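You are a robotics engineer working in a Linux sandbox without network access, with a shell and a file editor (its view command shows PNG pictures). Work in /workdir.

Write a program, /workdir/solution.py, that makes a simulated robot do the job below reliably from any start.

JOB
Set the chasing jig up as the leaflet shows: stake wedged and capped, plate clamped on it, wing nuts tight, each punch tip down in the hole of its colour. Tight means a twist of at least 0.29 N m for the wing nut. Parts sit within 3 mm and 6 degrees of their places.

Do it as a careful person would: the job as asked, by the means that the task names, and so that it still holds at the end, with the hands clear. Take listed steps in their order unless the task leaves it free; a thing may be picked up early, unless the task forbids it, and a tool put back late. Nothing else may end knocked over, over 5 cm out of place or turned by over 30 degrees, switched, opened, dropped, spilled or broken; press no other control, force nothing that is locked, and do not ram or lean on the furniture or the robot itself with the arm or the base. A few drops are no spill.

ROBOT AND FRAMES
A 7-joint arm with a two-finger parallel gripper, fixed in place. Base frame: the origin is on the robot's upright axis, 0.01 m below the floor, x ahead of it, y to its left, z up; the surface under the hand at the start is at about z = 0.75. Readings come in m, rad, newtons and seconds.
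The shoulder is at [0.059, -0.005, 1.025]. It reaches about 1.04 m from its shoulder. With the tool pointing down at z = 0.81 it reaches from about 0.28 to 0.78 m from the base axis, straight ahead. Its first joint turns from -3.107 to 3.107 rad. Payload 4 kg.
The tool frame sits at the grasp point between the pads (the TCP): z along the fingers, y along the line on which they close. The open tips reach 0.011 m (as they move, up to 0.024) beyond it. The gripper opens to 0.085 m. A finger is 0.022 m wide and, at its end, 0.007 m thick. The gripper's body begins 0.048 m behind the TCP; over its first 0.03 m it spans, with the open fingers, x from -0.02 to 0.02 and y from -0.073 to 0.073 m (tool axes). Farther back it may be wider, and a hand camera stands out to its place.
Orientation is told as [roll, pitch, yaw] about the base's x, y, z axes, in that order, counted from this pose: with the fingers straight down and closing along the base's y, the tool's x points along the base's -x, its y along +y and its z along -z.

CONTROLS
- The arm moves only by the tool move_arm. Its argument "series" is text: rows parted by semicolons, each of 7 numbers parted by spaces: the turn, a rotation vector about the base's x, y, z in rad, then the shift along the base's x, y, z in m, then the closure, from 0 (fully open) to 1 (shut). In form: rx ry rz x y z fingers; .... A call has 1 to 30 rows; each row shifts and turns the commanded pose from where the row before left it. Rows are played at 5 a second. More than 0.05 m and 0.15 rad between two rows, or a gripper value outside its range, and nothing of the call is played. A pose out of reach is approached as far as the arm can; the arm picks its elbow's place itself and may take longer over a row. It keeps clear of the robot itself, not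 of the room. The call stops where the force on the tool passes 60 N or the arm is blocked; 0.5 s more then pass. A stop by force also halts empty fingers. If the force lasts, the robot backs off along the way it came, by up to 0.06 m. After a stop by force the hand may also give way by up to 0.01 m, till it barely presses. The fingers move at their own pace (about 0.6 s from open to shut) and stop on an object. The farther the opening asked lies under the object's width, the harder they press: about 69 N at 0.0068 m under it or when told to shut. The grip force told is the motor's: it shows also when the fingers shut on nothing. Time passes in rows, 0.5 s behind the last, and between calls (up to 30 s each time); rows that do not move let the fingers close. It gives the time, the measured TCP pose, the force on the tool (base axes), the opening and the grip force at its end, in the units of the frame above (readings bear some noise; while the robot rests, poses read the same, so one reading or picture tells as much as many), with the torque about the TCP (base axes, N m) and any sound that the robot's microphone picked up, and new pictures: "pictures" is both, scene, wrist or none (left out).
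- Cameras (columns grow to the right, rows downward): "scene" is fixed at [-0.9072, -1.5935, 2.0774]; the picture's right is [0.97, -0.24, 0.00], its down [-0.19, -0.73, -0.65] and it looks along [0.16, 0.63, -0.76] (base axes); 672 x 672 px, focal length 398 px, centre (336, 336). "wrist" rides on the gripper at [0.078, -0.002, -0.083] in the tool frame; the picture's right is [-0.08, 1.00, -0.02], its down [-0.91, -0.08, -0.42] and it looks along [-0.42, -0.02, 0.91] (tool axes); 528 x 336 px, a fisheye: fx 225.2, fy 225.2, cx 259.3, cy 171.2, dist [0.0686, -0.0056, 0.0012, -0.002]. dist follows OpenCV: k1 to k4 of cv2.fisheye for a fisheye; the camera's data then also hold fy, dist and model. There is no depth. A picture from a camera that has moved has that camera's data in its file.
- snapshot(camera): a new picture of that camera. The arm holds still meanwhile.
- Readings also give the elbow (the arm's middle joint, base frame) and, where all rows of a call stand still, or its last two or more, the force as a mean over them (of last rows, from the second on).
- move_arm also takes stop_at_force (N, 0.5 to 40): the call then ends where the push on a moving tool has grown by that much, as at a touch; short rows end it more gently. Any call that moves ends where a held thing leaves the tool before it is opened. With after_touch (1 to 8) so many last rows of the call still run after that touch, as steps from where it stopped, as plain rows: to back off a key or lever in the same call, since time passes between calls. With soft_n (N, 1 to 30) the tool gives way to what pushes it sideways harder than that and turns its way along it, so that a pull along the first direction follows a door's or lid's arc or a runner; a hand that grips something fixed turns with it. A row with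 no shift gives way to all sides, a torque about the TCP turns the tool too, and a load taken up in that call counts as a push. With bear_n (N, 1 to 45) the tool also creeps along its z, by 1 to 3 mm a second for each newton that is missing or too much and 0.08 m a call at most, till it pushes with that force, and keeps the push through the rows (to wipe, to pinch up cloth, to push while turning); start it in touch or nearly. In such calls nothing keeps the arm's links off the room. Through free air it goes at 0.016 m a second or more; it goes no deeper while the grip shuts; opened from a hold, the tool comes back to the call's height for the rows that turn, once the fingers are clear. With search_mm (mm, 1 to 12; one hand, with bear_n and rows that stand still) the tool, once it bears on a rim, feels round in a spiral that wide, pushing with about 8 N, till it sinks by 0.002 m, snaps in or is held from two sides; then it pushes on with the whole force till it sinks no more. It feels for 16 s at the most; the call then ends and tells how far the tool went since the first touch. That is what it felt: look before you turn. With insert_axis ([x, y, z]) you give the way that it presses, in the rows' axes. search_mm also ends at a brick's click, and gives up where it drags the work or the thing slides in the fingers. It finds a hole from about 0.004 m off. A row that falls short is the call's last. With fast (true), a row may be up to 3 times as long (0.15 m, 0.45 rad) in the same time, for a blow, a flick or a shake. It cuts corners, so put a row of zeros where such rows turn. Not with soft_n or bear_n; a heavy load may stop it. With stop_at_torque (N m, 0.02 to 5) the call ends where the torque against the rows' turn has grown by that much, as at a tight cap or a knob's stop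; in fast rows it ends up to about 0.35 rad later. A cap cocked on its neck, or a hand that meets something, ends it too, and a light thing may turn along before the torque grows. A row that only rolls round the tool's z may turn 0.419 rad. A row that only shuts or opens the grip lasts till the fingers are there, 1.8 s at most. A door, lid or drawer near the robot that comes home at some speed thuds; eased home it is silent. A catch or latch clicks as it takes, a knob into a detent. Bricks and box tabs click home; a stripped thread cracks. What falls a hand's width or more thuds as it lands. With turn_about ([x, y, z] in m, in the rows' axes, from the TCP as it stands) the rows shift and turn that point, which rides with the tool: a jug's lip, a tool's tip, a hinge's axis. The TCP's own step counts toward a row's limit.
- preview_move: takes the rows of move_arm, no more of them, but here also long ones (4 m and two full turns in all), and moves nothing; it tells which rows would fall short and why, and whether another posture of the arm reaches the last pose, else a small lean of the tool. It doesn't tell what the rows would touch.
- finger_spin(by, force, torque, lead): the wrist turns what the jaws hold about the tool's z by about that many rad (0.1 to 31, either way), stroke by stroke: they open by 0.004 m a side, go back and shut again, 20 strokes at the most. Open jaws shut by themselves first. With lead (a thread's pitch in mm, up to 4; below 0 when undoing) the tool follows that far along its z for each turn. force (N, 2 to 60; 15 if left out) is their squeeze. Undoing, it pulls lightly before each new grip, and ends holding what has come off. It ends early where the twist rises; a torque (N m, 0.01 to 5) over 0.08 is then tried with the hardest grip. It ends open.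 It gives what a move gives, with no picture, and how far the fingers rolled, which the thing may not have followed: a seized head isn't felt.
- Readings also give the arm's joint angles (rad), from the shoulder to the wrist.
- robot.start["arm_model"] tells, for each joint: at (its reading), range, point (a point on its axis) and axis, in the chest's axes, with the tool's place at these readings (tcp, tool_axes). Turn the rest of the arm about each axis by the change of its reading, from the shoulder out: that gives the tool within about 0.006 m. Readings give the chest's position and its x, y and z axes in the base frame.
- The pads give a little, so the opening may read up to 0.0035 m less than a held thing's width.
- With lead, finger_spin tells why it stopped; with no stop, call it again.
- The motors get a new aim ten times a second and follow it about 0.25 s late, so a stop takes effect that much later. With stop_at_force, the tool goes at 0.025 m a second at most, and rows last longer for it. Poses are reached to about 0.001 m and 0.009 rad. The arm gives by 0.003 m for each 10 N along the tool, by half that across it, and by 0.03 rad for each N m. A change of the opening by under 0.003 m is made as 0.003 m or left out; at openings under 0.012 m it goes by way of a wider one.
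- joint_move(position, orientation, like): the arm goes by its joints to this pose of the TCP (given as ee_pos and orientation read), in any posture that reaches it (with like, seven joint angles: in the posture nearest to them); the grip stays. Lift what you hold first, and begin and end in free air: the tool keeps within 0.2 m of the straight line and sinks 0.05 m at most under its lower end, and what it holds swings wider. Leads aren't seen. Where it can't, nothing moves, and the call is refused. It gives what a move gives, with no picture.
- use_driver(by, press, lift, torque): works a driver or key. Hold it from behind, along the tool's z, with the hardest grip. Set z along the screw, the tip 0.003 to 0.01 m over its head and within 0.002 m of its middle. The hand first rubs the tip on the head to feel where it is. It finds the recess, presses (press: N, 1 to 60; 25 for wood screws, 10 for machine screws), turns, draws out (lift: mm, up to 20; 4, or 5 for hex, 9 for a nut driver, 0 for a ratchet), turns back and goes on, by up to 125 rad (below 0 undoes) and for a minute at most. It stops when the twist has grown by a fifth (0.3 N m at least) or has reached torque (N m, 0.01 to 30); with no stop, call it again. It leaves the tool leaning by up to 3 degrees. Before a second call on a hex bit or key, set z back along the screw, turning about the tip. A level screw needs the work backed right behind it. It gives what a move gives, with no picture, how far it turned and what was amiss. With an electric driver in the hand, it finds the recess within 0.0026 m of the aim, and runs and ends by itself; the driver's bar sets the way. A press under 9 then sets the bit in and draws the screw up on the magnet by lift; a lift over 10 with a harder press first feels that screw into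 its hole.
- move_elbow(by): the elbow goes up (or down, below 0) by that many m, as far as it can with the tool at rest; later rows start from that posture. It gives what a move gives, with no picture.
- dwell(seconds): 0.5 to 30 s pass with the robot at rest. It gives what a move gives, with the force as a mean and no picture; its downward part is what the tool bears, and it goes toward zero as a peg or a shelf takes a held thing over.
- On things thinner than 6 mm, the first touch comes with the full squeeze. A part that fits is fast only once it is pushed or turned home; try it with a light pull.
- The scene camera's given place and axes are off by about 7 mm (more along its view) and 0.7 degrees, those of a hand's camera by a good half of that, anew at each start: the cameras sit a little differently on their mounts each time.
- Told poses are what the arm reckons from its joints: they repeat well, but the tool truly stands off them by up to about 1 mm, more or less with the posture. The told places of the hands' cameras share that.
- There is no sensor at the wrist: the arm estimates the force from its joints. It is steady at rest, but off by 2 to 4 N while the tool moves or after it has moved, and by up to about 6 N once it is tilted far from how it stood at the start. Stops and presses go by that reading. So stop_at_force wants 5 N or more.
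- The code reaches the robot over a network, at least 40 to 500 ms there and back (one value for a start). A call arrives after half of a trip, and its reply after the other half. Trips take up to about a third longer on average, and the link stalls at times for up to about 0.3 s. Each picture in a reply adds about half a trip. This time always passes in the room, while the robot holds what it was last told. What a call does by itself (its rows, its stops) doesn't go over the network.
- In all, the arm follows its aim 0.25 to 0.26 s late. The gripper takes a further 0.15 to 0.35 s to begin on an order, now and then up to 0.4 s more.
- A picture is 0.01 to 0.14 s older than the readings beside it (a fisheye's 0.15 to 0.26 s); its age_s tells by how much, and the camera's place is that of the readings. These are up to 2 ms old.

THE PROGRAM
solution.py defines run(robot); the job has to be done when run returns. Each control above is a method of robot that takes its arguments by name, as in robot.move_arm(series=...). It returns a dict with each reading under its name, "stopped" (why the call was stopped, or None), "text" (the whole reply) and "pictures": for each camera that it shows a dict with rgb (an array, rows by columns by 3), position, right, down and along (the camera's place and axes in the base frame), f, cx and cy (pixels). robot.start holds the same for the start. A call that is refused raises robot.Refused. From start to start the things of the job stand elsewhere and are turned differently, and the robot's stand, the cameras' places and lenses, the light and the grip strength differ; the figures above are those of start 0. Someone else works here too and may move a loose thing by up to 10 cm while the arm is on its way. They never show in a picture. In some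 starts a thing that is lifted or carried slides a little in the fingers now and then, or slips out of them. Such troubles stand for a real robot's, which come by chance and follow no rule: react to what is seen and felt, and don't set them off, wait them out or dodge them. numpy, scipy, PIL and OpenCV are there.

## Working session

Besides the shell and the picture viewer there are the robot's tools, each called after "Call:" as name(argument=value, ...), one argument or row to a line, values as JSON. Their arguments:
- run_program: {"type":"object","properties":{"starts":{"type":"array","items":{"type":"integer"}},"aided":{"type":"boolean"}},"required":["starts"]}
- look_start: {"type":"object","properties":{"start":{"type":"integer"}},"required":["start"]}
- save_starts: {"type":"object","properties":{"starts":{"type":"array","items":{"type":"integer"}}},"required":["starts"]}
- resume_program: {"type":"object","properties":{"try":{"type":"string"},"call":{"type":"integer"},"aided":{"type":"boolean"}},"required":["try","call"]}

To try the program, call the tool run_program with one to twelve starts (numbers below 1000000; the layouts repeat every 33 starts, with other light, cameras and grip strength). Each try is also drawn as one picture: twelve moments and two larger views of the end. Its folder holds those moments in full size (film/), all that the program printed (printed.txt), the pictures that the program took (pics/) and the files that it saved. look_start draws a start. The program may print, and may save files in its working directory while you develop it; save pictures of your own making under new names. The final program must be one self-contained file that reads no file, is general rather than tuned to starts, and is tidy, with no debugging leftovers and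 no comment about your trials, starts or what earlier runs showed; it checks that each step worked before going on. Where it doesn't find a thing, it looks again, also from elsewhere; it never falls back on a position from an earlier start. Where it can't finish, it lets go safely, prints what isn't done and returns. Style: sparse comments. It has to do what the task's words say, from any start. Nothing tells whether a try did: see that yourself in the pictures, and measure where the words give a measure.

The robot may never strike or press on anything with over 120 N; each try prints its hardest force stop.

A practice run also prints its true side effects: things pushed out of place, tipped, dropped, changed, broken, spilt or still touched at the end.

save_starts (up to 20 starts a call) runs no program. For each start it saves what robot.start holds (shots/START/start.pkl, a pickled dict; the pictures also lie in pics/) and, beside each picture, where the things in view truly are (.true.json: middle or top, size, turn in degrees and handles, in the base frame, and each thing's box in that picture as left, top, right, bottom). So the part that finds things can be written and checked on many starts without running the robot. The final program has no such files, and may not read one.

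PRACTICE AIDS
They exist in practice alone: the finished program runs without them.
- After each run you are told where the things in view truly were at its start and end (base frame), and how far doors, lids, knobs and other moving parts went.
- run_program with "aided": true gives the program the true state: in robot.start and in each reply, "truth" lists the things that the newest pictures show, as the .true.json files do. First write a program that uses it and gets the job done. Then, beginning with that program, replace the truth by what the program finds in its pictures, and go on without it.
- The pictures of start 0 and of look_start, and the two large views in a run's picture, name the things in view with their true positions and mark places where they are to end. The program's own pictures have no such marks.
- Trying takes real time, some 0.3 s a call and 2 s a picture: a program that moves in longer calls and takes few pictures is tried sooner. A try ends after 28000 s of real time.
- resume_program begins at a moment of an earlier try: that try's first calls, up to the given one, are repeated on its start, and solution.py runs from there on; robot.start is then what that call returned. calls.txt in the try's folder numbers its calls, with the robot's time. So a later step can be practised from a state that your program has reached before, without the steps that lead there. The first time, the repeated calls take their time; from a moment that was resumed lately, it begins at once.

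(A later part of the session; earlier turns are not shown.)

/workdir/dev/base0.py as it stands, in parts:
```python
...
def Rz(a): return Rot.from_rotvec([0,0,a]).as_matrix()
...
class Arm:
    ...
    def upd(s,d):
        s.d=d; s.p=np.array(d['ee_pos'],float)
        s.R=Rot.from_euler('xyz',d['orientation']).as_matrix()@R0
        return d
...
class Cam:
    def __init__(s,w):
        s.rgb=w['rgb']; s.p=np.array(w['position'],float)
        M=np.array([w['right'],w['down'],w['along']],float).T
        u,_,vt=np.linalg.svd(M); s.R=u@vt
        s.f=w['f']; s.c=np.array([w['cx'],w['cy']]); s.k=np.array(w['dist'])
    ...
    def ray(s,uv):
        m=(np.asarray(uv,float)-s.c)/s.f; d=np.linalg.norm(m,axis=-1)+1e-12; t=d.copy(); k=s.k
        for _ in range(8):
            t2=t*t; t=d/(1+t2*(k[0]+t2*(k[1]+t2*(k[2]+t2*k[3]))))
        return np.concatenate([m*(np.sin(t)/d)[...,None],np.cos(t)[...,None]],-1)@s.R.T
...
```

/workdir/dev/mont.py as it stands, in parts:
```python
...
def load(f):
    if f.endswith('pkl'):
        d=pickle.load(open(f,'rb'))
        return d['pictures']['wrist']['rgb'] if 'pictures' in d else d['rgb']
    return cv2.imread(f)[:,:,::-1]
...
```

View /workdir/pics/m1.png

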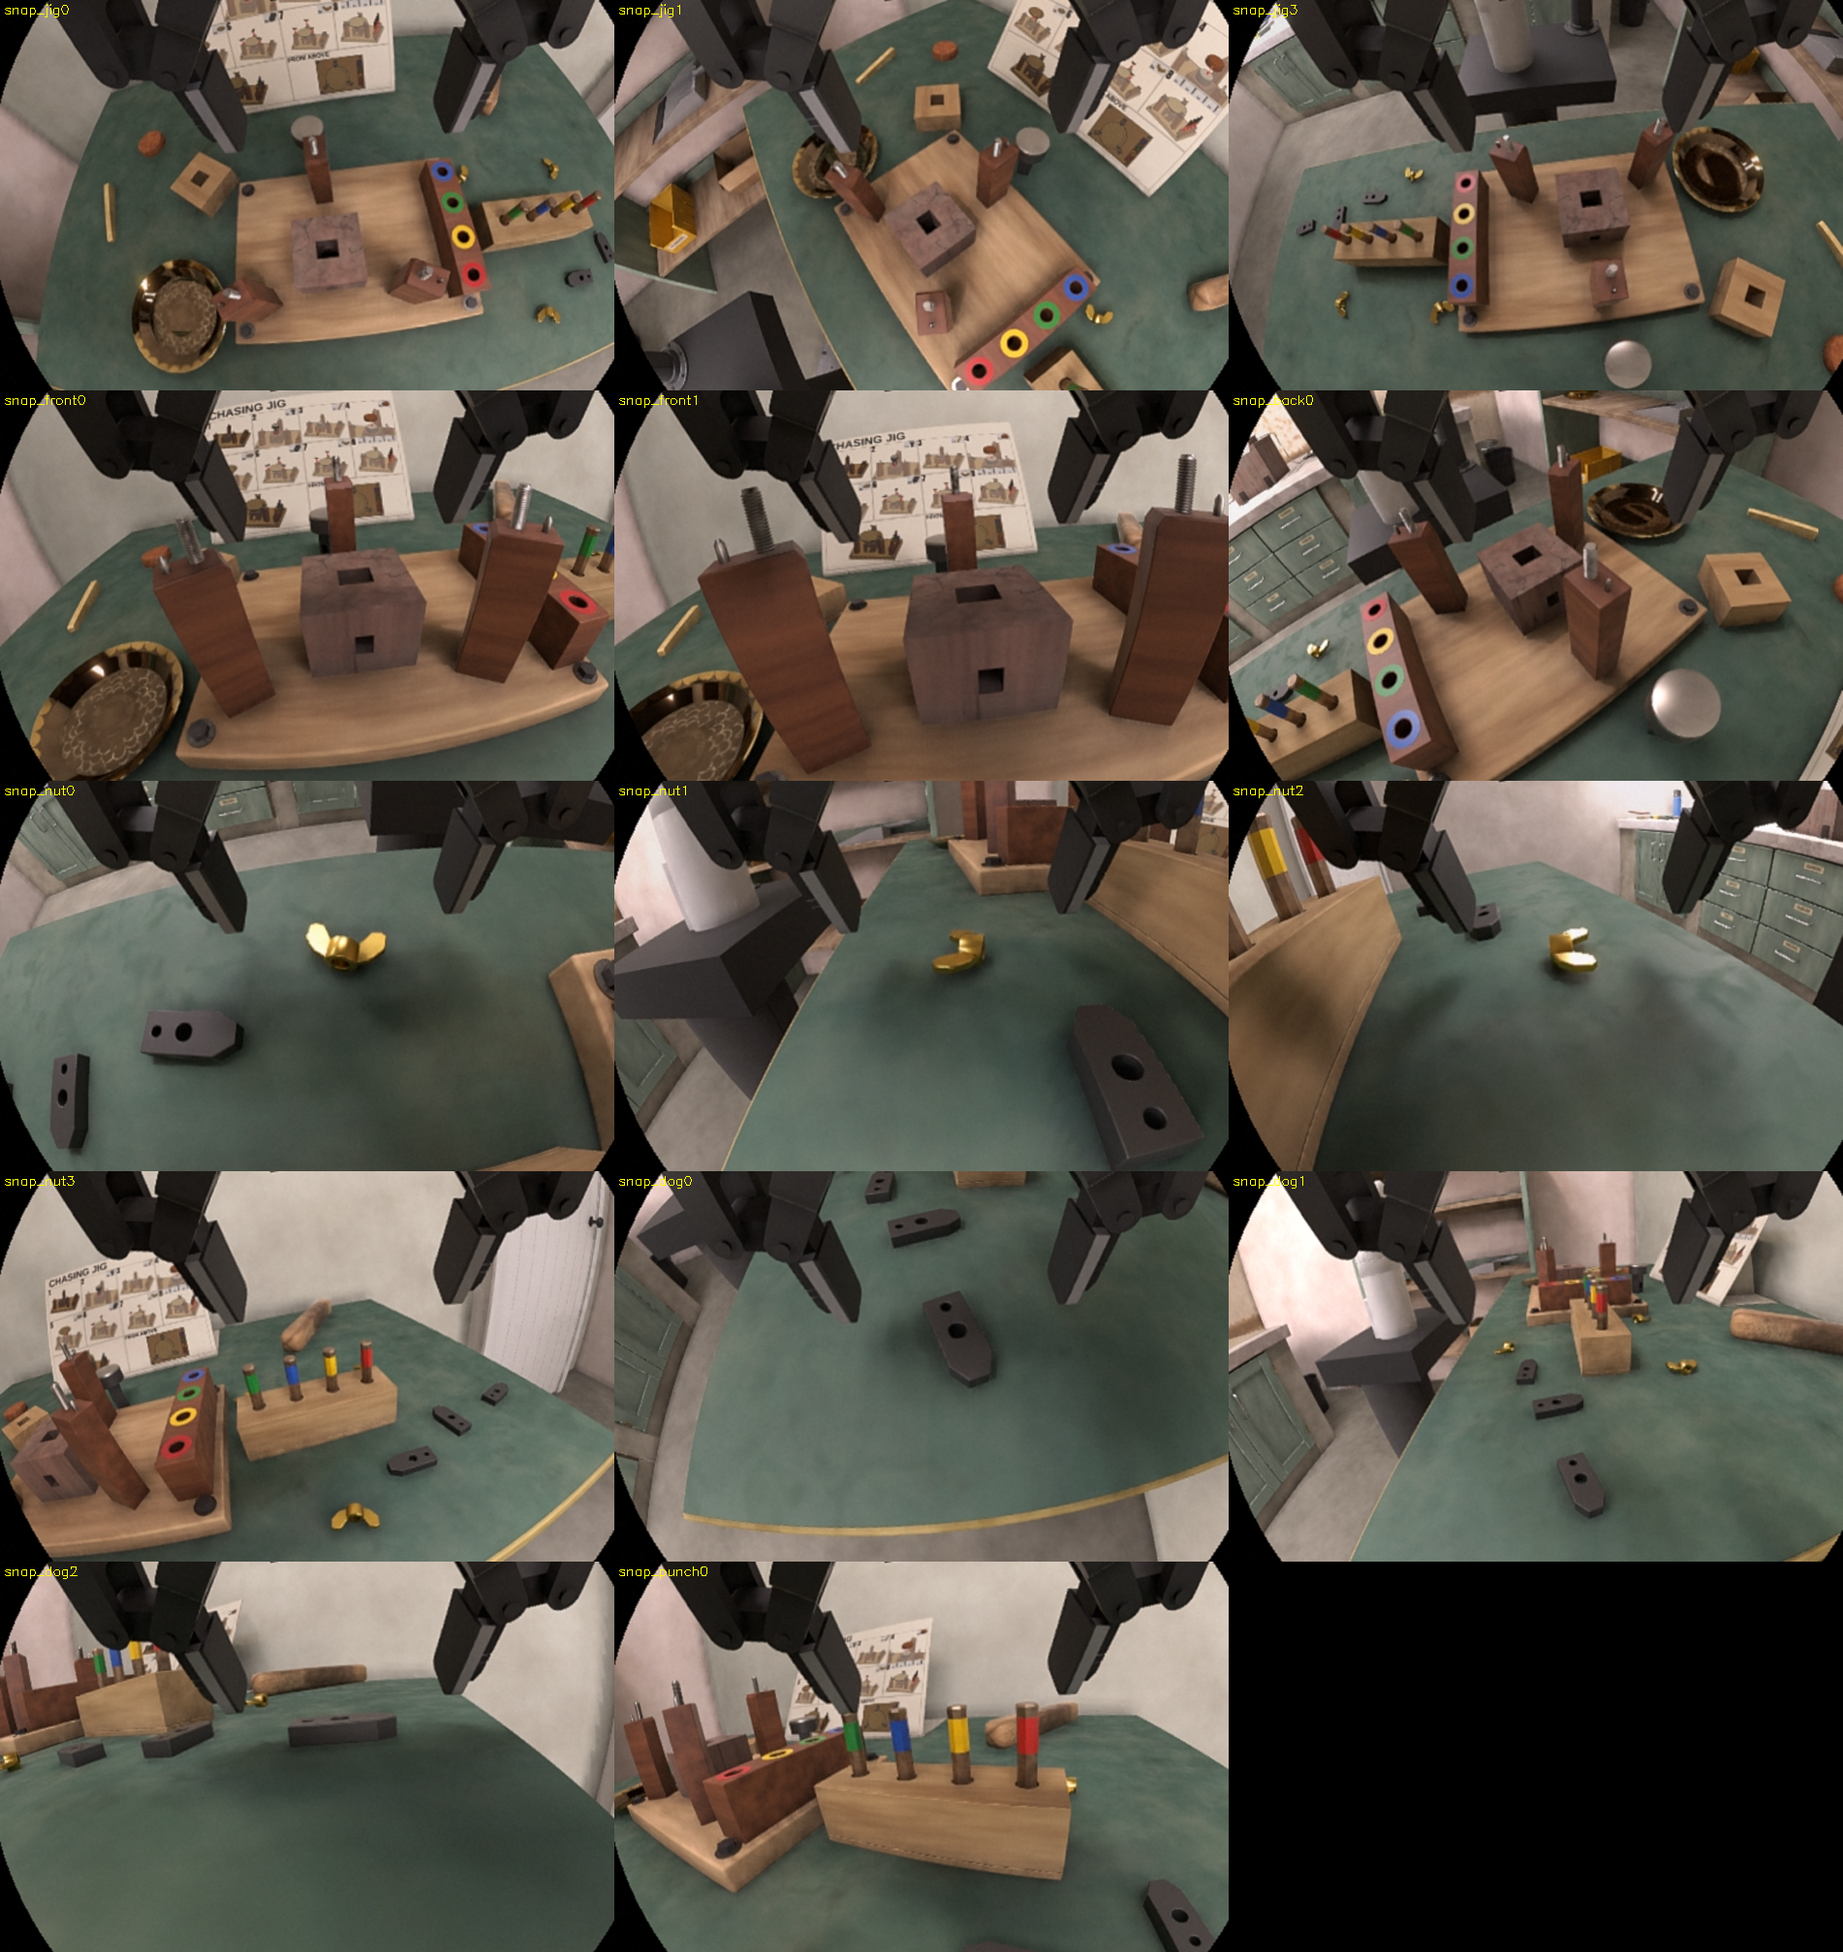

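View /workdir/pics/m.png

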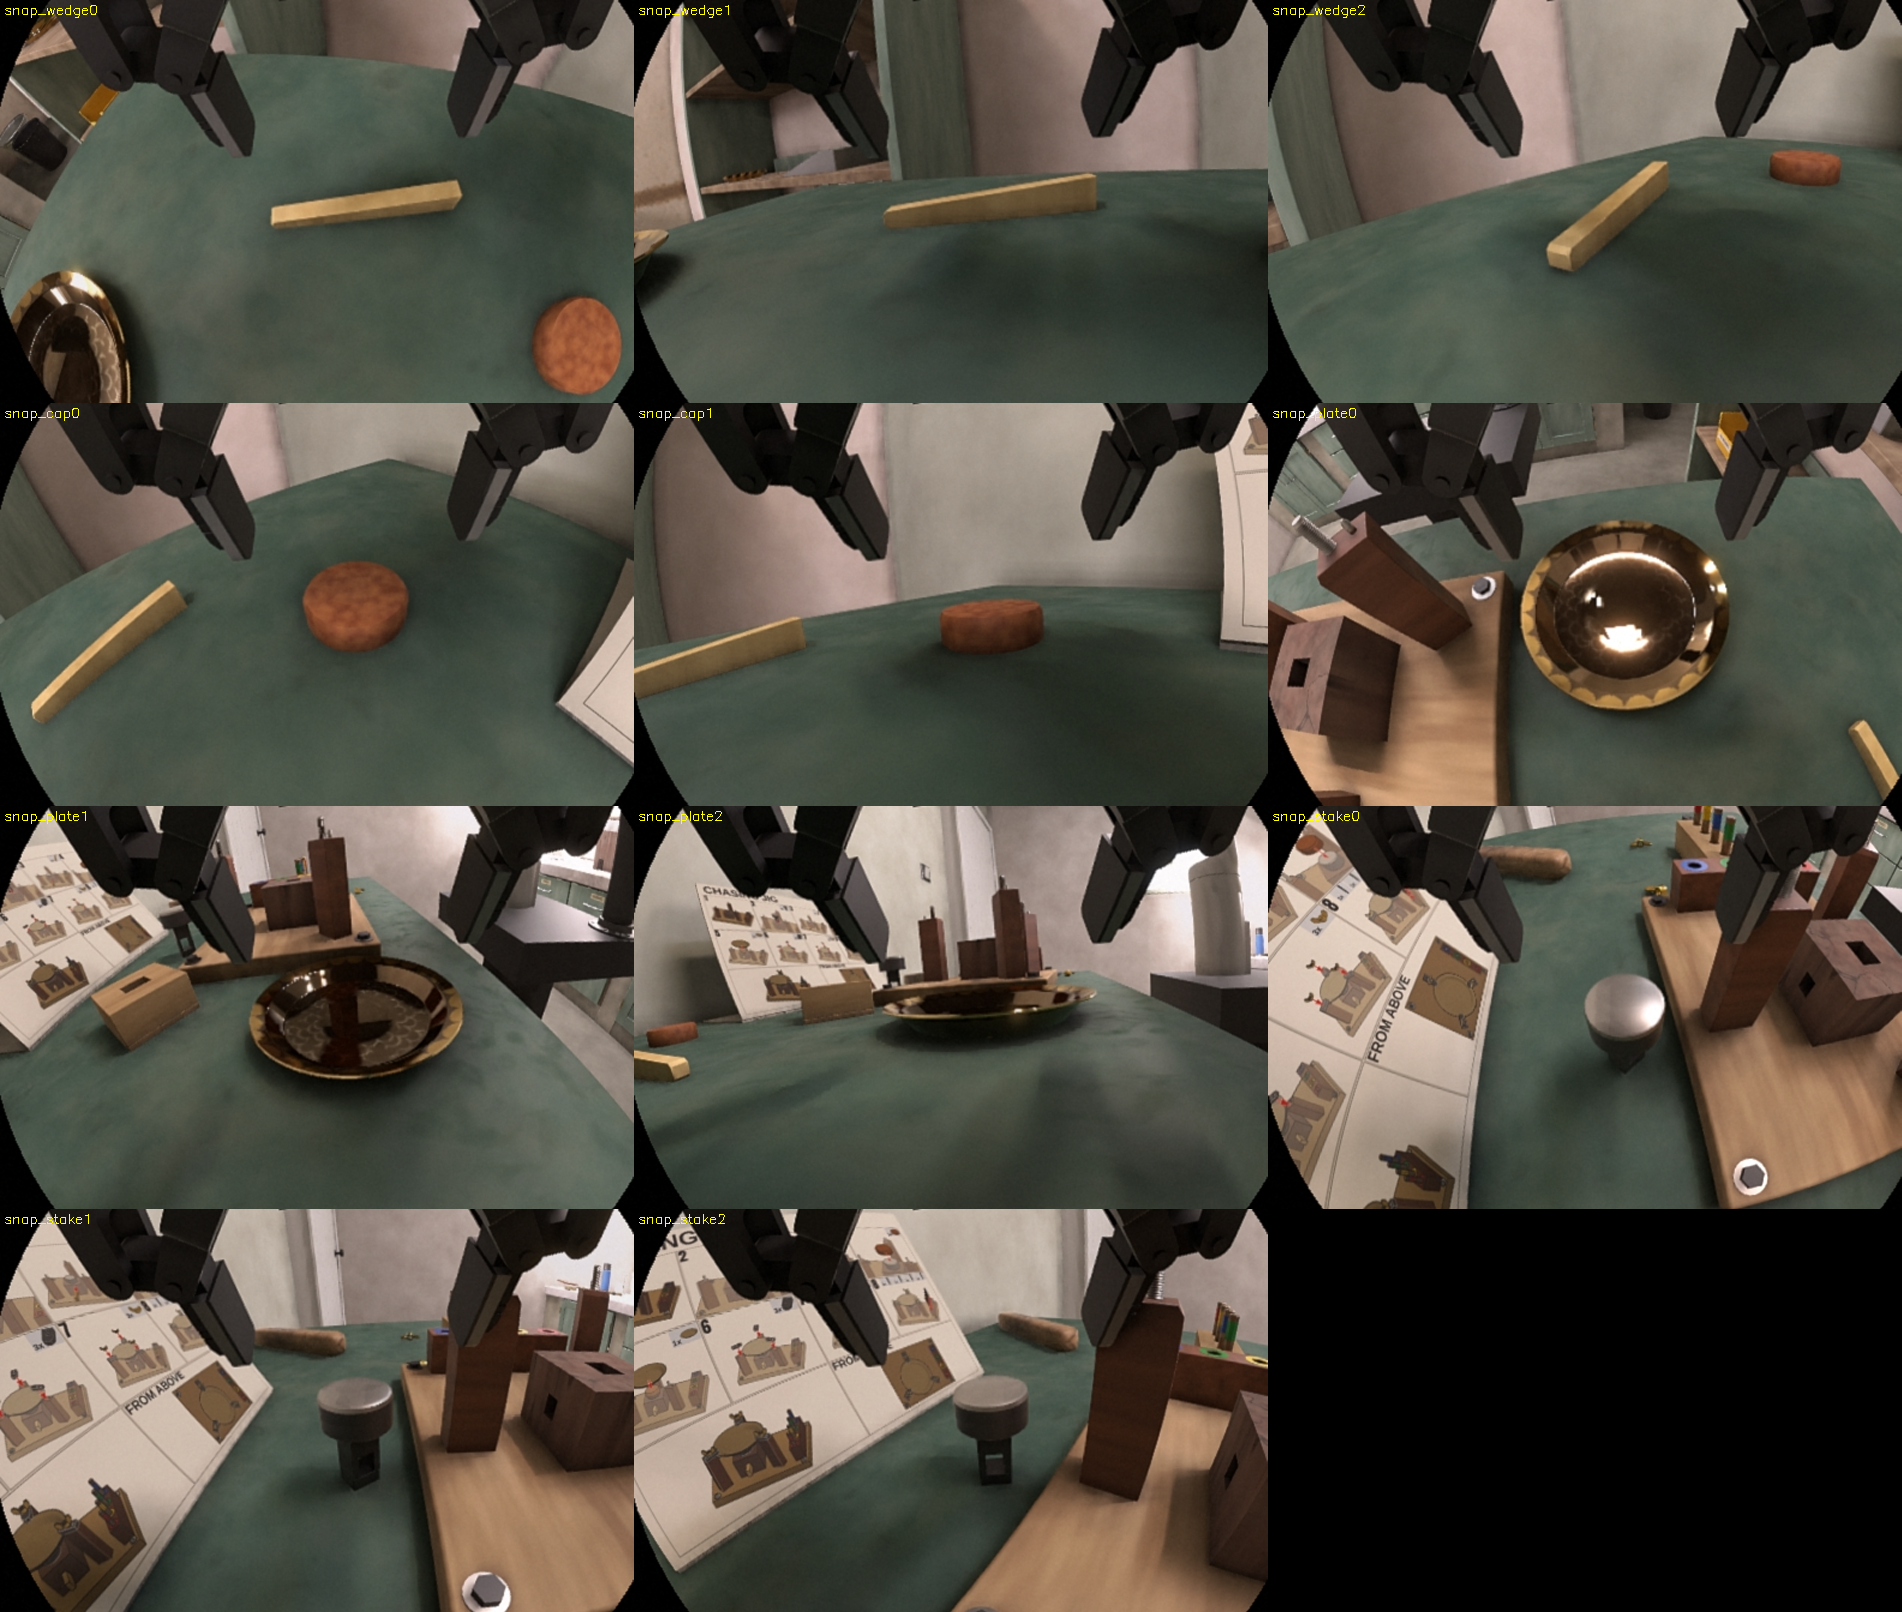

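```bash
cd /workdir; cat > dev/tri.py <<'E'
import sys; sys.path.insert(0,'dev')
from base0 import *
np.set_printoptions(precision=4,suppress=True)
names=['jig0','jig1','jig3','front0','front1','back0']
C=[Cam(pickle.load(open(f'runs/004_start4/snap_{n}.pkl','rb'))['pictures']['wrist']) for n in names]
def tri(*pts):
    A=np.zeros((3,3));b=np.zeros(3)
    for x,y in pts:
        i=int(x//625.3)+3*int(y//397.4)
        uv=np.array([527.5-(x%625.3+.5)/1.1843,335.5-(y%397.4+.5)/1.1827])
        r=C[i].ray(uv); M=np.eye(3)-np.outer(r,r); A+=M; b+=M@C[i].p
    return np.linalg.solve(A,b)
P=dict(socket=tri((333,254),(1619,203),(945,226),(362,586),(996,603)),
blue=tri((451,175),(1488,290),(1095,292),(1428,741)),green=tri((461,206),(1489,252),(1065,321),(1414,692)),yellow=tri((471,241),(1490,217),(1032,349),(1405,652)),red=tri((482,280),(1492,186),(997,378),(588,612)),
blkFL=tri((297,297),(1647,171),(919,650)),blkFR=tri((373,291),(1584,177),(1091,630)),blkBL=tri((298,219),(1659,229),(934,586)),
brdBL=tri((244,178),(1733,308),(975,133)),brdBR=tri((459,161),(1485,337),(1119,286)),brdFL=tri((240,349),(180,767),(849,212)),brdFR=tri((492,319),(619,695)),
studB=tri((318,143),(1641,273),(1016,143),(1618,557)),studL=tri((764,498),(1690,122),(187,530)),studR=tri((1208,464),(533,494),(1533,140),(944,311)),
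studLfoot=tri((776,558),(199,570)),pinL=tri((730,549),(164,566),(1424,520)),pinR=tri((1242,504),(560,526),(948,325)),
postL1=tri((712,590),(156,599)),postL2=tri((806,566),(218,588)),postL3=tri((824,787),(233,730)),postL4=tri((886,761),(279,708)),
slotTL=tri((995,682),(361,649)),slotBR=tri((1021,703),(381,663)))
o=P['socket']; d=P['blue']-P['red']; yaw=np.arctan2(d[1],d[0]); print(o,np.degrees(yaw))
for k,v in P.items(): print(k,((v-[o[0],o[1],0.741])@Rz(yaw)*1000).round(1))
E
python3 dev/tri.py
```

```text
[0.4614 0.1216 0.8233] 2.4935677095559616
socket [ 0.   0.  82.3]
blue [  84.2 -160.5   70.6]
green [  38.9 -160.7   70.3]
yellow [  -6.2 -160.2   70.7]
red [ -51.6 -160.5   70.9]
blkFL [-39.9  42.   81.3]
blkFR [-42.4 -36.8  82.9]
blkBL [41.7 37.9 83.2]
brdBL [139.3 125.8  28.5]
brdBR [ 133.8 -191.1   23. ]
brdFL [-98.4 132.   20.5]
brdFR [ -99.1 -182.2   26. ]
studB [ 95.3   0.5 153.9]
studL [-48.7  83.3 155.2]
studR [-48.2 -83.4 156. ]
studLfoot [-52.9  82.8 135.6]
pinL [-178.8  -41.3  155. ]
pinR [-56.3 -95.6 142.2]
postL1 [-70.1  99.5 132.4]
postL2 [-64.8  67.5 132.8]
postL3 [-67.8 101.6  17.2]
postL4 [-48.9  70.2  14.6]
slotTL [-45.8   7.4  66.1]
slotBR [-39.5  -6.8  43.4]
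```

```bash
cd /workdir; mkdir -p src; cat > src/a_geom.py <<'E'
"""Sets up the chasing jig: stake, wedge, cap, plate, dogs, wing nuts, punches.

Everything is found with the wrist camera by fitting shape models to its pictures.
Lengths are in metres; shapes are written in millimetres at scale 1.
"""
import itertools

import cv2
import numpy as np
from scipy import ndimage
from scipy.spatial import ConvexHull
from scipy.spatial.transform import Rotation

MM = 0.001
DEG = np.pi / 180
EX, EY, EZ = np.eye(3)
TOOL_DOWN = np.diag([-1.0, 1.0, -1.0])


# ---------------------------------------------------------------- poses

def rot(vector):
    return cv2.Rodrigues(np.asarray(vector, float))[0]


def rotvec(matrix):
    return Rotation.from_matrix(matrix[:3, :3]).as_rotvec()


def pose(p=(0, 0, 0), R=np.eye(3)):
    T = np.eye(4)
    T[:3, :3], T[:3, 3] = R, p
    return T


def flat(p, yaw=0.0):
    return pose(p, rot(EZ * yaw))


def inv(T):
    return pose(-T[:3, :3].T @ T[:3, 3], T[:3, :3].T)


def apply(T, points):
    return np.asarray(points, float) @ T[:3, :3].T + T[:3, 3]


def shifted(T, by):
    return pose(T[:3, 3] + by, T[:3, :3])


def turned(T, vector, about):
    R = rot(vector)
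    return pose(about + R @ (T[:3, 3] - about), R @ T[:3, :3])


def yaw_of(T):
    return np.arctan2(T[1, 0], T[0, 0])


def heading(angle):
    return np.array([np.cos(angle), np.sin(angle), 0.0])


def bearing(v):
    return np.arctan2(v[1], v[0])


def wrap(angle, period=2 * np.pi):
    return (angle + period / 2) % period - period / 2


def norm(v):
    return np.linalg.norm(v, axis=-1)


def unit(v):
    return v / (norm(v)[..., None] + 1e-12)


def hand(yaw, pitch=0.0, roll=0.0):
    """Tool axes with the camera looking along yaw; pitch swings the fingers that way."""
    return rot(EZ * yaw) @ rot(EX * roll) @ rot(-EY * pitch) @ TOOL_DOWN


# ---------------------------------------------------------------- shapes

def circle(radius, x=0.0, y=0.0, n=24):
    a = (np.arange(n) + 0.5) * 2 * np.pi / n
    return np.c_[np.cos(a), np.sin(a)] * radius / np.cos(np.pi / n) + [x, y]


def rect(x0, x1, y0, y1):
    return np.array([[x0, y0], [x1, y0], [x1, y1], [x0, y1]], float)


def lifted(outline, z):
    return np.c_[outline, np.broadcast_to(z, len(outline))]


class Shape:
    """Convex solids, and points on their edges with the faces that meet there."""

    def __init__(self, step):
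        self.step, self.rows, self.corners, self.planes = step, [], [], []

    def edge(self, a, b, face1, face2, smooth=False):
        n = max(1, int(round(norm(b - a) / self.step)))
        for t in (np.arange(n) + 0.5) / n:
            self.rows.append(np.r_[(a + t * (b - a)) * MM, unit(b - a), face1, face2, smooth])

    def solid(self, corners):
        self.corners.append(corners * MM)
        self.planes.append(np.unique(ConvexHull(corners * MM).equations.round(7), axis=0))

    def prism(self, outline, z0, z1, T=np.eye(4), smooth=False, foot=True, top=True):
        low, high = apply(T, lifted(outline, z0)), apply(T, lifted(outline, z1))
        up = T[:3, 2]
        sides = unit(np.cross(low - np.roll(low, 1, axis=0), up))
        for i in range(len(low)):
            if top:
                self.edge(high[i - 1], high[i], sides[i], up)
            if foot:
                self.edge(low[i - 1], low[i], sides[i], -up)
            self.edge(low[i - 1], high[i - 1], sides[i - 1], sides[i], smooth)
        self.solid(np.vstack([low, high]))

    def mark(self, outline, z, T=np.eye(4)):
        loop = apply(T, lifted(outline, z))
        for i in range(len(loop)):
            self.edge(loop[i - 1], loop[i], T[:3, 2], T[:3, 2])

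    def done(self):
        rows = np.array(self.rows)
        self.points, self.tangents, self.face1, self.face2 = np.split(rows[:, :12], 4, axis=1)
        self.smooth = rows[:, 12] > 0
        return self

    def hides(self, points, eye):
        hidden = np.zeros(len(points), bool)
        for planes in self.planes:
            depth = points @ planes[:, :3].T + planes[:, 3] + 0.2 * MM
            rate = (eye - points) @ planes[:, :3].T
            t = -depth / np.where(np.abs(rate) < 1e-12, 1e-12, rate)
            enter = np.where(rate < 0, t, 0).max(axis=1)
            leave = np.where(rate >= 0, t, 1).min(axis=1)
            hidden |= enter < leave
        return hidden

    def visible(self, eye):
        to_eye = unit(eye - self.points)
        a, b = (to_eye * self.face1).sum(1), (to_eye * self.face2).sum(1)
        outline = a * b < 0
        index = np.flatnonzero(outline | (~self.smooth & (np.minimum(a, b) > 0.12)))
        index = index[~self.hides(self.points[index], eye)]
        return index, outline[index]


def finger_outlines(gap):
    """Outlines (y, z in mm, tool frame) and half widths of the links of one finger."""
    a = np.arctan2(37, 44) - np.arcsin((gap / MM / 2 - 5.7) / 57.5)
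    c, s = np.cos(a), np.sin(a)
    y, tip = gap / MM / 2, 44 * c + 37 * s - 33
    ky, kz = 30.6 + 31.5 * c + 3.7 * s, -83.5 + 31.5 * s - 3.7 * c
    return [
        ([(y, tip), (y + 7.5, tip), (y + 7.5, tip - 38), (y, tip - 38)], 11),
        ([(y + 7, tip - 4), (y + 14, tip - 20), (y + 14, tip - 45), (y + 7, tip - 45)], 8),
        ([(y + 1, tip - 39), (y + 14, tip - 38), (y + 30, tip - 46), (ky + 7, kz + 3),
          (ky + 5, kz - 6), (30, -90), (7, -78)], 19.5),
    ]


def gripper_solids(gap):
    solids = [np.array(list(itertools.product((-30, 30), (-38, 38), (-63, -75)))) * MM]
    for outline, half in finger_outlines(gap):
        for side in (-1, 1):
            solids.append(np.array([(x, side * y, z) for y, z in outline for x in (-half, half)]) * MM)
    return solids


# ---------------------------------------------------------------- pictures

def sample(image, uv):
    """Bilinear samples of an image at an array of pixel positions."""
    spots = uv.reshape(-1, 2).astype(np.float32)
    grid = np.vstack([spots, np.zeros((1024 - len(spots) % 1024, 2), np.float32)]).reshape(-1, 1024, 2)
    values = cv2.remap(image, grid, None, cv2.INTER_LINEAR)
    return values.reshape(-1, *image.shape[2:])[:len(spots)].reshape(uv.shape[:-1] + image.shape[2:])


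class View:
    """A wrist picture. `mount` is the shared correction (shift, turn) of the camera's told place."""

    def __init__(self, picture, tool, gap, mount):
        u, _, vt = np.linalg.svd(np.array([picture["right"], picture["down"], picture["along"]]).T)
        self.told = pose(picture["position"], u @ vt)
        self.tool, self.gap, self.mount = tool, gap, mount
        self.focal = np.array([picture["f"], picture["fy"]])
        self.centre = np.array([picture["cx"], picture["cy"]]) - 0.5
        self.lens = np.r_[np.asarray(picture["dist"])[::-1], 1.0]
        self.rgb = np.asarray(picture["rgb"], np.float32)
        self.clear = self.clear_area()

    def camera(self, mount=None):
        mount = self.mount if mount is None else mount
        return self.told @ pose(mount[:3], rot(mount[3:6]))

    @property
    def eye(self):
        return self.camera()[:3, 3]

    def project(self, points, mount=None):
        q = apply(inv(self.camera(mount)), points)
        r = np.hypot(q[..., 0], q[..., 1]) + 1e-12
        angle = np.minimum(np.arctan2(r, q[..., 2]), 1.5)
        return q[..., :2] * (angle * np.polyval(self.lens, angle ** 2) / r)[..., None] * self.focal + self.centre

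    def rays(self, uv):
        m = (np.asarray(uv, float) - self.centre) / self.focal
        angle = radius = np.minimum(norm(m), 1.45)
        for _ in range(8):
            angle = radius / np.polyval(self.lens, angle ** 2)
        local = np.concatenate([unit(m) * np.sin(angle)[..., None], np.cos(angle)[..., None]], axis=-1)
        return local @ self.camera()[:3, :3].T

    def on_level(self, uv, z):
        rays, eye = self.rays(uv), self.eye
        return eye + rays * ((z - eye[2]) / np.minimum(rays[..., 2], -1e-3))[..., None]

    def cover(self, solids, grow=0):
        """Mask of the pixels that these convex solids cover."""
        mask = np.zeros(self.rgb.shape[:2], np.uint8)
        camera = self.camera()
        steps = np.linspace(0, 1, 8, endpoint=False)[:, None]
        for corners in solids:
            q = apply(inv(camera), corners)
            if q[:, 2].max() < 0.01:
                continue
            q[:, 2] = np.maximum(q[:, 2], 0.003)
            rim = q[cv2.convexHull((q[:, :2] / q[:, 2:]).astype(np.float32), returnPoints=False)[:, 0]]
            loop = rim[:, None] + steps * (np.roll(rim, -1, axis=0) - rim)[:, None]
            uv = self.project(apply(camera, loop.reshape(-1, 3)))
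            cv2.fillPoly(mask, [np.round(uv * 8).astype(np.int32)], 1, shift=3)
        if grow:
            mask = cv2.dilate(mask, cv2.getStructuringElement(cv2.MORPH_ELLIPSE, (2 * grow + 1,) * 2))
        return mask > 0

    def clear_area(self):
        rows, cols = np.indices(self.rgb.shape[:2])
        clear = np.hypot(cols - self.centre[0], rows - self.centre[1]) < 254
        clear[:2] = clear[-2:] = clear[:, :2] = clear[:, -2:] = False
        fingers = [apply(self.tool, s) for s in gripper_solids(self.gap)]
        return (clear & ~self.cover(fingers, 3 if self.mount.any() else 16)).astype(np.float32)

    def find_edges(self, points, tangents, reach):
        """For model edge points: the picture's edge nearby, its normal and a weight."""
        uv = self.project(points)
        along = unit(self.project(points + tangents * 1e-4) - uv)
        normal = along[:, ::-1] * [1, -1]
        offsets = np.arange(-reach - 1, reach + 1.01, 0.5)
        spots = uv[:, None] + offsets[:, None] * normal[:, None]
        profile = sum(sample(self.rgb, spots + k * along[:, None]) for k in (-1, 0, 1)) / 3
        slope = norm(ndimage.gaussian_filter1d(profile, 1.3, axis=1, order=1, mode="nearest")) * 2
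        left, middle, right = slope[:, :-2], slope[:, 1:-1], slope[:, 2:]
        offsets = offsets[1:-1]
        merit = np.sqrt(middle) * ((middle >= left) & (middle > right)) * np.exp(-(offsets / reach) ** 2)
        best = np.arange(len(uv)), merit.argmax(axis=1)
        bend = np.minimum(left[best] - 2 * middle[best] + right[best], -1e-6)
        offset = offsets[best[1]] + np.clip(0.25 * (left[best] - right[best]) / bend, -0.5, 0.5)
        weight = np.clip((middle[best] - 2) / 8, 0, 1) * (merit[best] > 0)
        found = uv + offset[:, None] * normal
        inside = (sample(self.clear, found) > 0.99) & (sample(self.clear, uv) > 0.99)
        return found, normal, weight, inside


class Fit:
    """Robust least squares of a shape's edges against the edges in some views.

    `place(x, view)` gives the shape, its pose, its scale and the camera mount for parameters x;
    `spread` is how far each parameter is expected to lie from its first value.
    """

    def __init__(self, views, place, first, spread, reaches, blocked=None):
        first, spread = np.array(first, float), np.array(spread, float)
        self.views, self.place, self.blocked, self.x = views, place, blocked, first.copy()
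        for reach in reaches:
            matches = self.match(reach)
            self.count = sum(len(m[1]) for m in matches)
            if self.count < 8:
                self.quality, self.sigma = 0.0, spread
                return
            strength = np.concatenate([m[4] for m in matches])
            errors = self.errors(self.x, matches)
            J = np.array([self.errors(self.x + d, matches) - errors for d in np.diag(spread * 1e-4)]).T * 1e4
            step = np.zeros(len(first))
            for tolerance in np.array([1.0, 0.5, 0.3, 0.25]) * reach:
                weight = strength / (1 + ((errors + J @ step) / tolerance) ** 2) ** 2
                H = J.T @ (J * weight[:, None]) + np.eye(len(first))
                step = -np.linalg.solve(H, J.T @ (weight * errors) + (self.x - first) / spread)
            self.x = self.x + step * spread
        self.left = errors + J @ step
        self.quality = np.mean((np.abs(self.left) < 0.8) & (strength > 0.1))
        self.sigma = np.sqrt(np.diag(np.linalg.inv(H))) * spread

    def match(self, reach):
        matches = []
        for view in self.views:
            shape, T, scale, mount = self.place(self.x, view)
            shared, view.mount = view.mount, mount
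            index, _ = shape.visible(apply(inv(T), view.eye) / scale)
            if self.blocked and len(index):
                index = index[~self.blocked(apply(T, shape.points[index] * scale), view.eye)]
            if len(index):
                found, normal, weight, inside = view.find_edges(
                    apply(T, shape.points[index] * scale), shape.tangents[index] @ T[:3, :3].T, reach)
                matches.append((view, index[inside], found[inside], normal[inside], weight[inside]))
            view.mount = shared
        return matches

    def errors(self, x, matches):
        errors = []
        for view, index, found, normal, _ in matches:
            shape, T, scale, mount = self.place(x, view)
            errors.append(((view.project(apply(T, shape.points[index] * scale), mount) - found) * normal).sum(1))
        return np.concatenate(errors)
E
cat > dev/util.py <<'E'
import sys,glob,pickle,functools,time,json
for f in sorted(glob.glob('/workdir/src/[a-y]_*.py')): exec(compile(open(f).read(),f,'exec'))
np.set_printoptions(precision=4,suppress=True,linewidth=160)
def tool_of(d): return pose(d['ee_pos'],Rotation.from_euler('xyz',d['orientation']).as_matrix()@TOOL_DOWN)
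def told(w):
    u,_,vt=np.linalg.svd(np.array([w['right'],w['down'],w['along']]).T); return pose(w['position'],u@vt)
def oldview(f,start,mount,gap=0.085):
    st=pickle.load(open(f'/workdir/shots/{start}/start.pkl','rb'))
    X=inv(told(st['pictures']['wrist']))@tool_of(st)
    w=pickle.load(open(f,'rb'))['pictures']['wrist']
    return View(w,told(w)@X,gap,mount)
def overlay(v,items,z=2,crop=None,mask=False,gain=1):
    im=np.clip(v.rgb*gain,0,255).astype(np.uint8)
    x0=y0=0
    if crop is not None:
        c,h=crop; c=v.project(c); x0=int(np.clip(c[0]-h,0,528-2*h)); y0=int(np.clip(c[1]-h,0,336-2*h)); im=im[y0:y0+2*h,x0:x0+2*h]
    im=cv2.resize(im,None,fx=z,fy=z,interpolation=cv2.INTER_CUBIC)
    for sh,T,s in items:
        i,_=sh.visible(apply(inv(T),v.eye)/s)
        for u in v.project(apply(T,sh.points[i]*s)):
            cv2.circle(im,tuple(np.round(((u-[x0,y0]+.5)*z-.5)*8).astype(int)),7,(0,255,255),-1,cv2.LINE_AA,3)
    if mask:
        cs,_=cv2.findContours((v.clear>0).astype(np.uint8),cv2.RETR_LIST,cv2.CHAIN_APPROX_NONE)
        cv2.polylines(im,[((c-[x0,y0]+.5)*z).astype(np.int32) for c in cs],True,(255,0,255))
    return np.ascontiguousarray(im[::-1,::-1])
def sheet(ims,cols,name='m',labels=None):
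    ims=[np.ascontiguousarray(i) for i in ims]
    if labels:
        for i,l in zip(ims,labels): cv2.putText(i,str(l),(3,13),0,0.45,(255,255,0),1)
    while len(ims)%cols: ims.append(ims[0]*0)
    cv2.imwrite(f'/workdir/pics/{name}.png',np.vstack([np.hstack(ims[i:i+cols]) for i in range(0,len(ims),cols)])[:,:,::-1])
E
cat > dev/fitjig.py <<'E'
exec(open('/workdir/dev/util.py').read())
G=dict(bx0=-99,bx1=136,by0=-187,by1=129,bz=20,blk=40,sock=12,slotw=7,slot0=43,slot1=63,p0=81,p1=121,pw=15,pz=133,pc=6,pcz=6,stud=97,studr=4,studz=157,pin=111,pinr=2,pinz=142,
  rx0=-74,rx1=106,ry=-160.5,rw=16,rz=70.5,h0=-51.5,hd=45.2,ring=13,hole=7)
FRONT=pose(R=np.array([[0,0,-1],[-1,0,0],[0,1,0.]]))
SIDE=pose(R=rot(EX*np.pi/2))
def build(g):
    g=type('g',(),g); s=Shape(6.1)
    s.prism(rect(g.bx0,g.bx1,g.by0,g.by1),0,g.bz,foot=False)
    s.prism(rect(-g.blk,g.blk,-g.blk,g.blk),g.bz,82)
    s.mark(rect(-g.sock,g.sock,-g.sock,g.sock),82)
    for a in (0,np.pi): s.mark(rect(-g.slotw,g.slotw,g.slot0,g.slot1),g.blk,flat((0,0,0),a)@FRONT)
    for k in range(3):
        T=flat((0,0,0),k*2*np.pi/3)
        s.prism(np.array([(g.p0,g.bz),(g.p1,g.bz),(g.p1,g.pz),(g.p0+g.pc,g.pz),(g.p0,g.pz-g.pcz)]),-g.pw,g.pw,T@SIDE)
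        s.prism(circle(g.studr,g.stud,n=12),g.pz,g.studz,T,smooth=True,foot=False)
        s.prism(circle(g.pinr,g.pin,n=12),g.pz,g.pinz,T,smooth=True,foot=False,top=False)
    s.prism(rect(g.rx0,g.rx1,g.ry-g.rw,g.ry+g.rw),g.bz,g.rz)
    for k in range(4):
        s.mark(circle(g.ring,g.h0+k*g.hd,g.ry,16),g.rz); s.mark(circle(g.hole,g.h0+k*g.hd,g.ry,12),g.rz)
    return s.done()
@functools.lru_cache(200)
def cb(t): return build(dict(zip(G,t)))
if __name__=='__main__':
    mount=np.zeros(6)
    names=['jig%d'%i for i in range(6)]+['front0','front1','back0','nut3','plate0','stake0','stake1','punch0']
    V=[oldview(f'runs/004_start4/snap_{n}.pkl',4,mount) for n in names]
    sh=build(G)
    x0=[0.4614,0.1216,0.741,2.5*DEG,1]+[0]*6
    t=time.time()
    F=Fit(V,lambda x,v:(sh,flat(x[:3],x[3]),x[4],x[5:11]),x0,[.01,.01,.01,.05,.001]+[.004]*3+[.007]*3,[8,6,4,4])
    print(F.x,F.quality,time.time()-t)
    F=Fit(V,lambda x,v:(cb(tuple(x[11:])),flat(x[:3],x[3]),x[4],x[5:11]),list(F.x)+list(G.values()),[.01,.01,.01,.05,.00001]+[.004]*3+[.007]*3+[3]*len(G),[6,5,4,3,2,2,2])
    print(F.x[:11],F.sigma[:11]*1000,F.quality,np.median(abs(F.left)),time.time()-t)
    print({k:(round(float(a),2),round(float(b),2)) for k,a,b in zip(G,F.x[11:],F.sigma[11:])})
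    mount[:]=F.x[5:11]; pickle.dump(F.x,open('dev/j4.pkl','wb'))
    for v in V: v.clear=v.clear_area()
    sheet([overlay(V[i],[(cb(tuple(F.x[11:])),flat(F.x[:3],F.x[3]),1)],1.8,mask=True) for i in (1,6,7,8)],2)
E
python3 dev/fitjig.py
```

```text
[ 0.4618  0.1225  0.7444  0.0451  0.9899  0.0006 -0.0003  0.0017 -0.0012 -0.0029 -0.0021] 0.42901756668835395 0.324113130569458
[ 0.4614  0.122   0.7423  0.049   0.9899 -0.0015 -0.0019  0.0043 -0.0043  0.0028 -0.004 ] [0.0458 0.0414 0.1796 0.4267 0.01   0.1116 0.1802 0.1299 0.4214 0.3585 0.2529] 0.7889250814332247 0.3461893836478644 8.057879209518433
{'bx0': (-98.08, 0.11), 'bx1': (136.49, 0.1), 'by0': (-187.06, 0.26), 'by1': (131.83, 0.12), 'bz': (21.35, 0.14), 'blk': (39.16, 0.06), 'sock': (11.53, 0.2), 'slotw': (6.3, 0.22), 'slot0': (42.77, 0.45), 'slot1': (59.64, 0.42), 'p0': (82.8, 0.07), 'p1': (119.41, 0.07), 'pw': (12.4, 0.06), 'pz': (130.83, 0.14), 'pc': (2.75, 0.19), 'pcz': (4.97, 0.32), 'stud': (96.29, 0.13), 'studr': (2.99, 0.09), 'studz': (154.33, 0.22), 'pin': (111.57, 0.16), 'pinr': (0.98, 0.13), 'pinz': (142.0, 3.0), 'rx0': (-70.16, 0.17), 'rx1': (103.9, 0.19), 'ry': (-160.04, 0.08), 'rw': (17.14, 0.08), 'rz': (70.94, 0.13), 'h0': (-50.97, 0.16), 'hd': (45.17, 0.08), 'ring': (14.3, 0.09), 'hole': (7.02, 0.1)}
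```

View /workdir/pics/m.png

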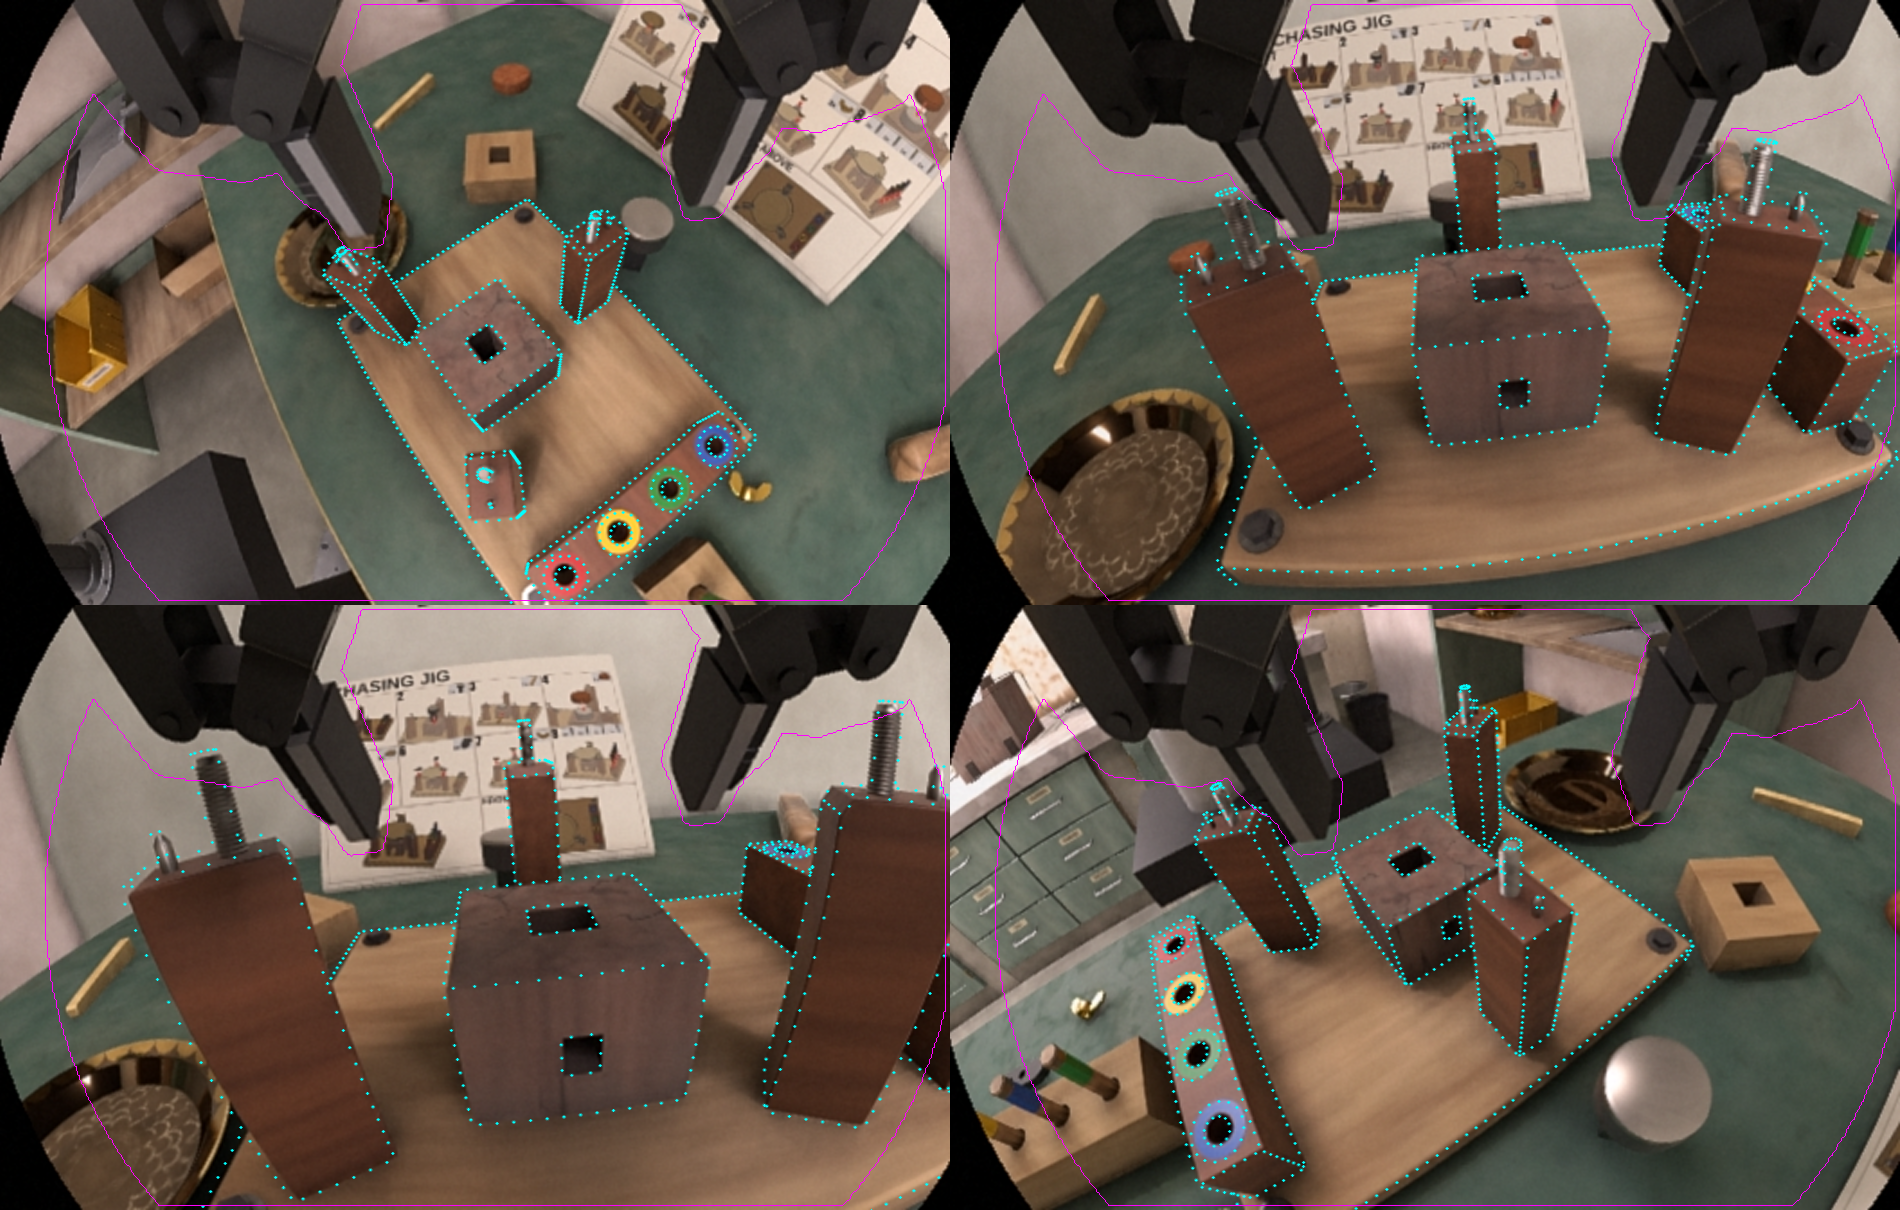

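```bash
cd /workdir; cat > dev/fitjig2.py <<'E'
__name__='x'; exec(open('/workdir/dev/fitjig.py').read())
def project(self, points, mount=None):
        m=self.mount if mount is None else mount
        q = apply(inv(self.camera(mount)), points)
        r = np.hypot(q[..., 0], q[..., 1]) + 1e-12
        angle = np.minimum(np.arctan2(r, q[..., 2]), 1.5)
        e=m[6:] if len(m)>6 else np.zeros(4)
        return q[..., :2] * (angle * (np.polyval(self.lens, angle ** 2)+e[3]*angle**2) / r)[..., None] * self.focal*(1+e[0]) + self.centre+e[1:3]
View.project=project
x=pickle.load(open('dev/j4.pkl','rb'))
mount=x[5:11].copy()
names=['jig%d'%i for i in range(6)]+['front0','front1','back0','nut3','plate0','stake0','stake1','punch0']
V=[oldview(f'runs/004_start4/snap_{n}.pkl',4,mount) for n in names]
for i,v in enumerate(V): v.i=i
n=11+len(G)
F=Fit(V,lambda x,v:(cb(tuple(x[11:n])),flat(x[:3],x[3]),x[4],np.r_[x[5:11]+x[n+4+6*v.i:n+10+6*v.i],x[n:n+4]]),list(x)+[0]*(4+6*len(V)),[.01,.01,.01,.05,.00001]+[.004]*3+[.007]*3+[3]*len(G)+[.01,2,2,.01]+([.0005]*3+[.001]*3)*len(V),[5,4,3,2,2,2])
print(F.x[:11],F.sigma[:11]*1000,F.quality,np.median(abs(F.left)))
print({k:round(float(a),2) for k,a,b in zip(G,F.x[11:],F.sigma[11:])})
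print(F.x[n:n+4],F.sigma[n:n+4]); print((F.x[n+4:].reshape(-1,6)*1000).round(2))
E
python3 dev/fitjig2.py
```

```text
[ 0.4613  0.1221  0.7427  0.0483  0.9899 -0.0016 -0.0018  0.0049 -0.0017  0.001  -0.0023] [0.1835 0.1667 0.6079 1.0083 0.01   0.263  0.4503 0.5569 1.6528 1.5463 0.7907] 0.8648879142300195 0.21242885772252879
{'bx0': -98.24, 'bx1': 136.68, 'by0': -186.67, 'by1': 131.99, 'bz': 21.61, 'blk': 39.29, 'sock': 11.99, 'slotw': 6.33, 'slot0': 42.79, 'slot1': 59.54, 'p0': 82.94, 'p1': 119.6, 'pw': 12.38, 'pz': 131.0, 'pc': 2.69, 'pcz': 4.76, 'stud': 96.26, 'studr': 3.27, 'studz': 154.36, 'pin': 111.57, 'pinr': 1.07, 'pinz': 142.0, 'rx0': -70.26, 'rx1': 103.79, 'ry': -160.14, 'rw': 17.27, 'rz': 71.14, 'h0': -51.16, 'hd': 45.18, 'ring': 14.25, 'hole': 7.07}
[-0.0044 -0.6433 -0.5855  0.0012] [0.0012 0.3974 0.427  0.001 ]
[[-0.35 -0.12 -0.34  0.28 -0.37 -0.07]
 [-0.05  0.28 -0.61  0.17 -0.22 -0.04]
 [-0.14 -1.18 -0.22  2.5   0.08  0.45]
 [-0.22  0.03  0.4  -0.7  -0.37 -0.24]
 [-0.01  0.25  0.38 -0.56 -0.35  0.04]
 [ 0.02  0.3  -0.01  0.06  0.02 -0.2 ]
 [ 0.2   0.44 -0.31 -0.04  0.25 -0.1 ]
 [ 0.62 -0.01 -0.22 -0.17  0.73  0.93]
 [-0.39  0.51 -0.01 -0.91  0.   -0.35]
 [ 0.21 -0.   -0.01 -0.06 -0.25 -0.07]
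 [-0.21 -0.24  0.25  0.   -0.26  0.08]
 [-0.3  -0.16  0.84  0.    0.18  0.18]
 [ 0.38  0.18 -0.27 -0.66  0.08 -0.12]
 [ 0.25 -0.29  0.13  0.14  0.45 -0.45]]
```

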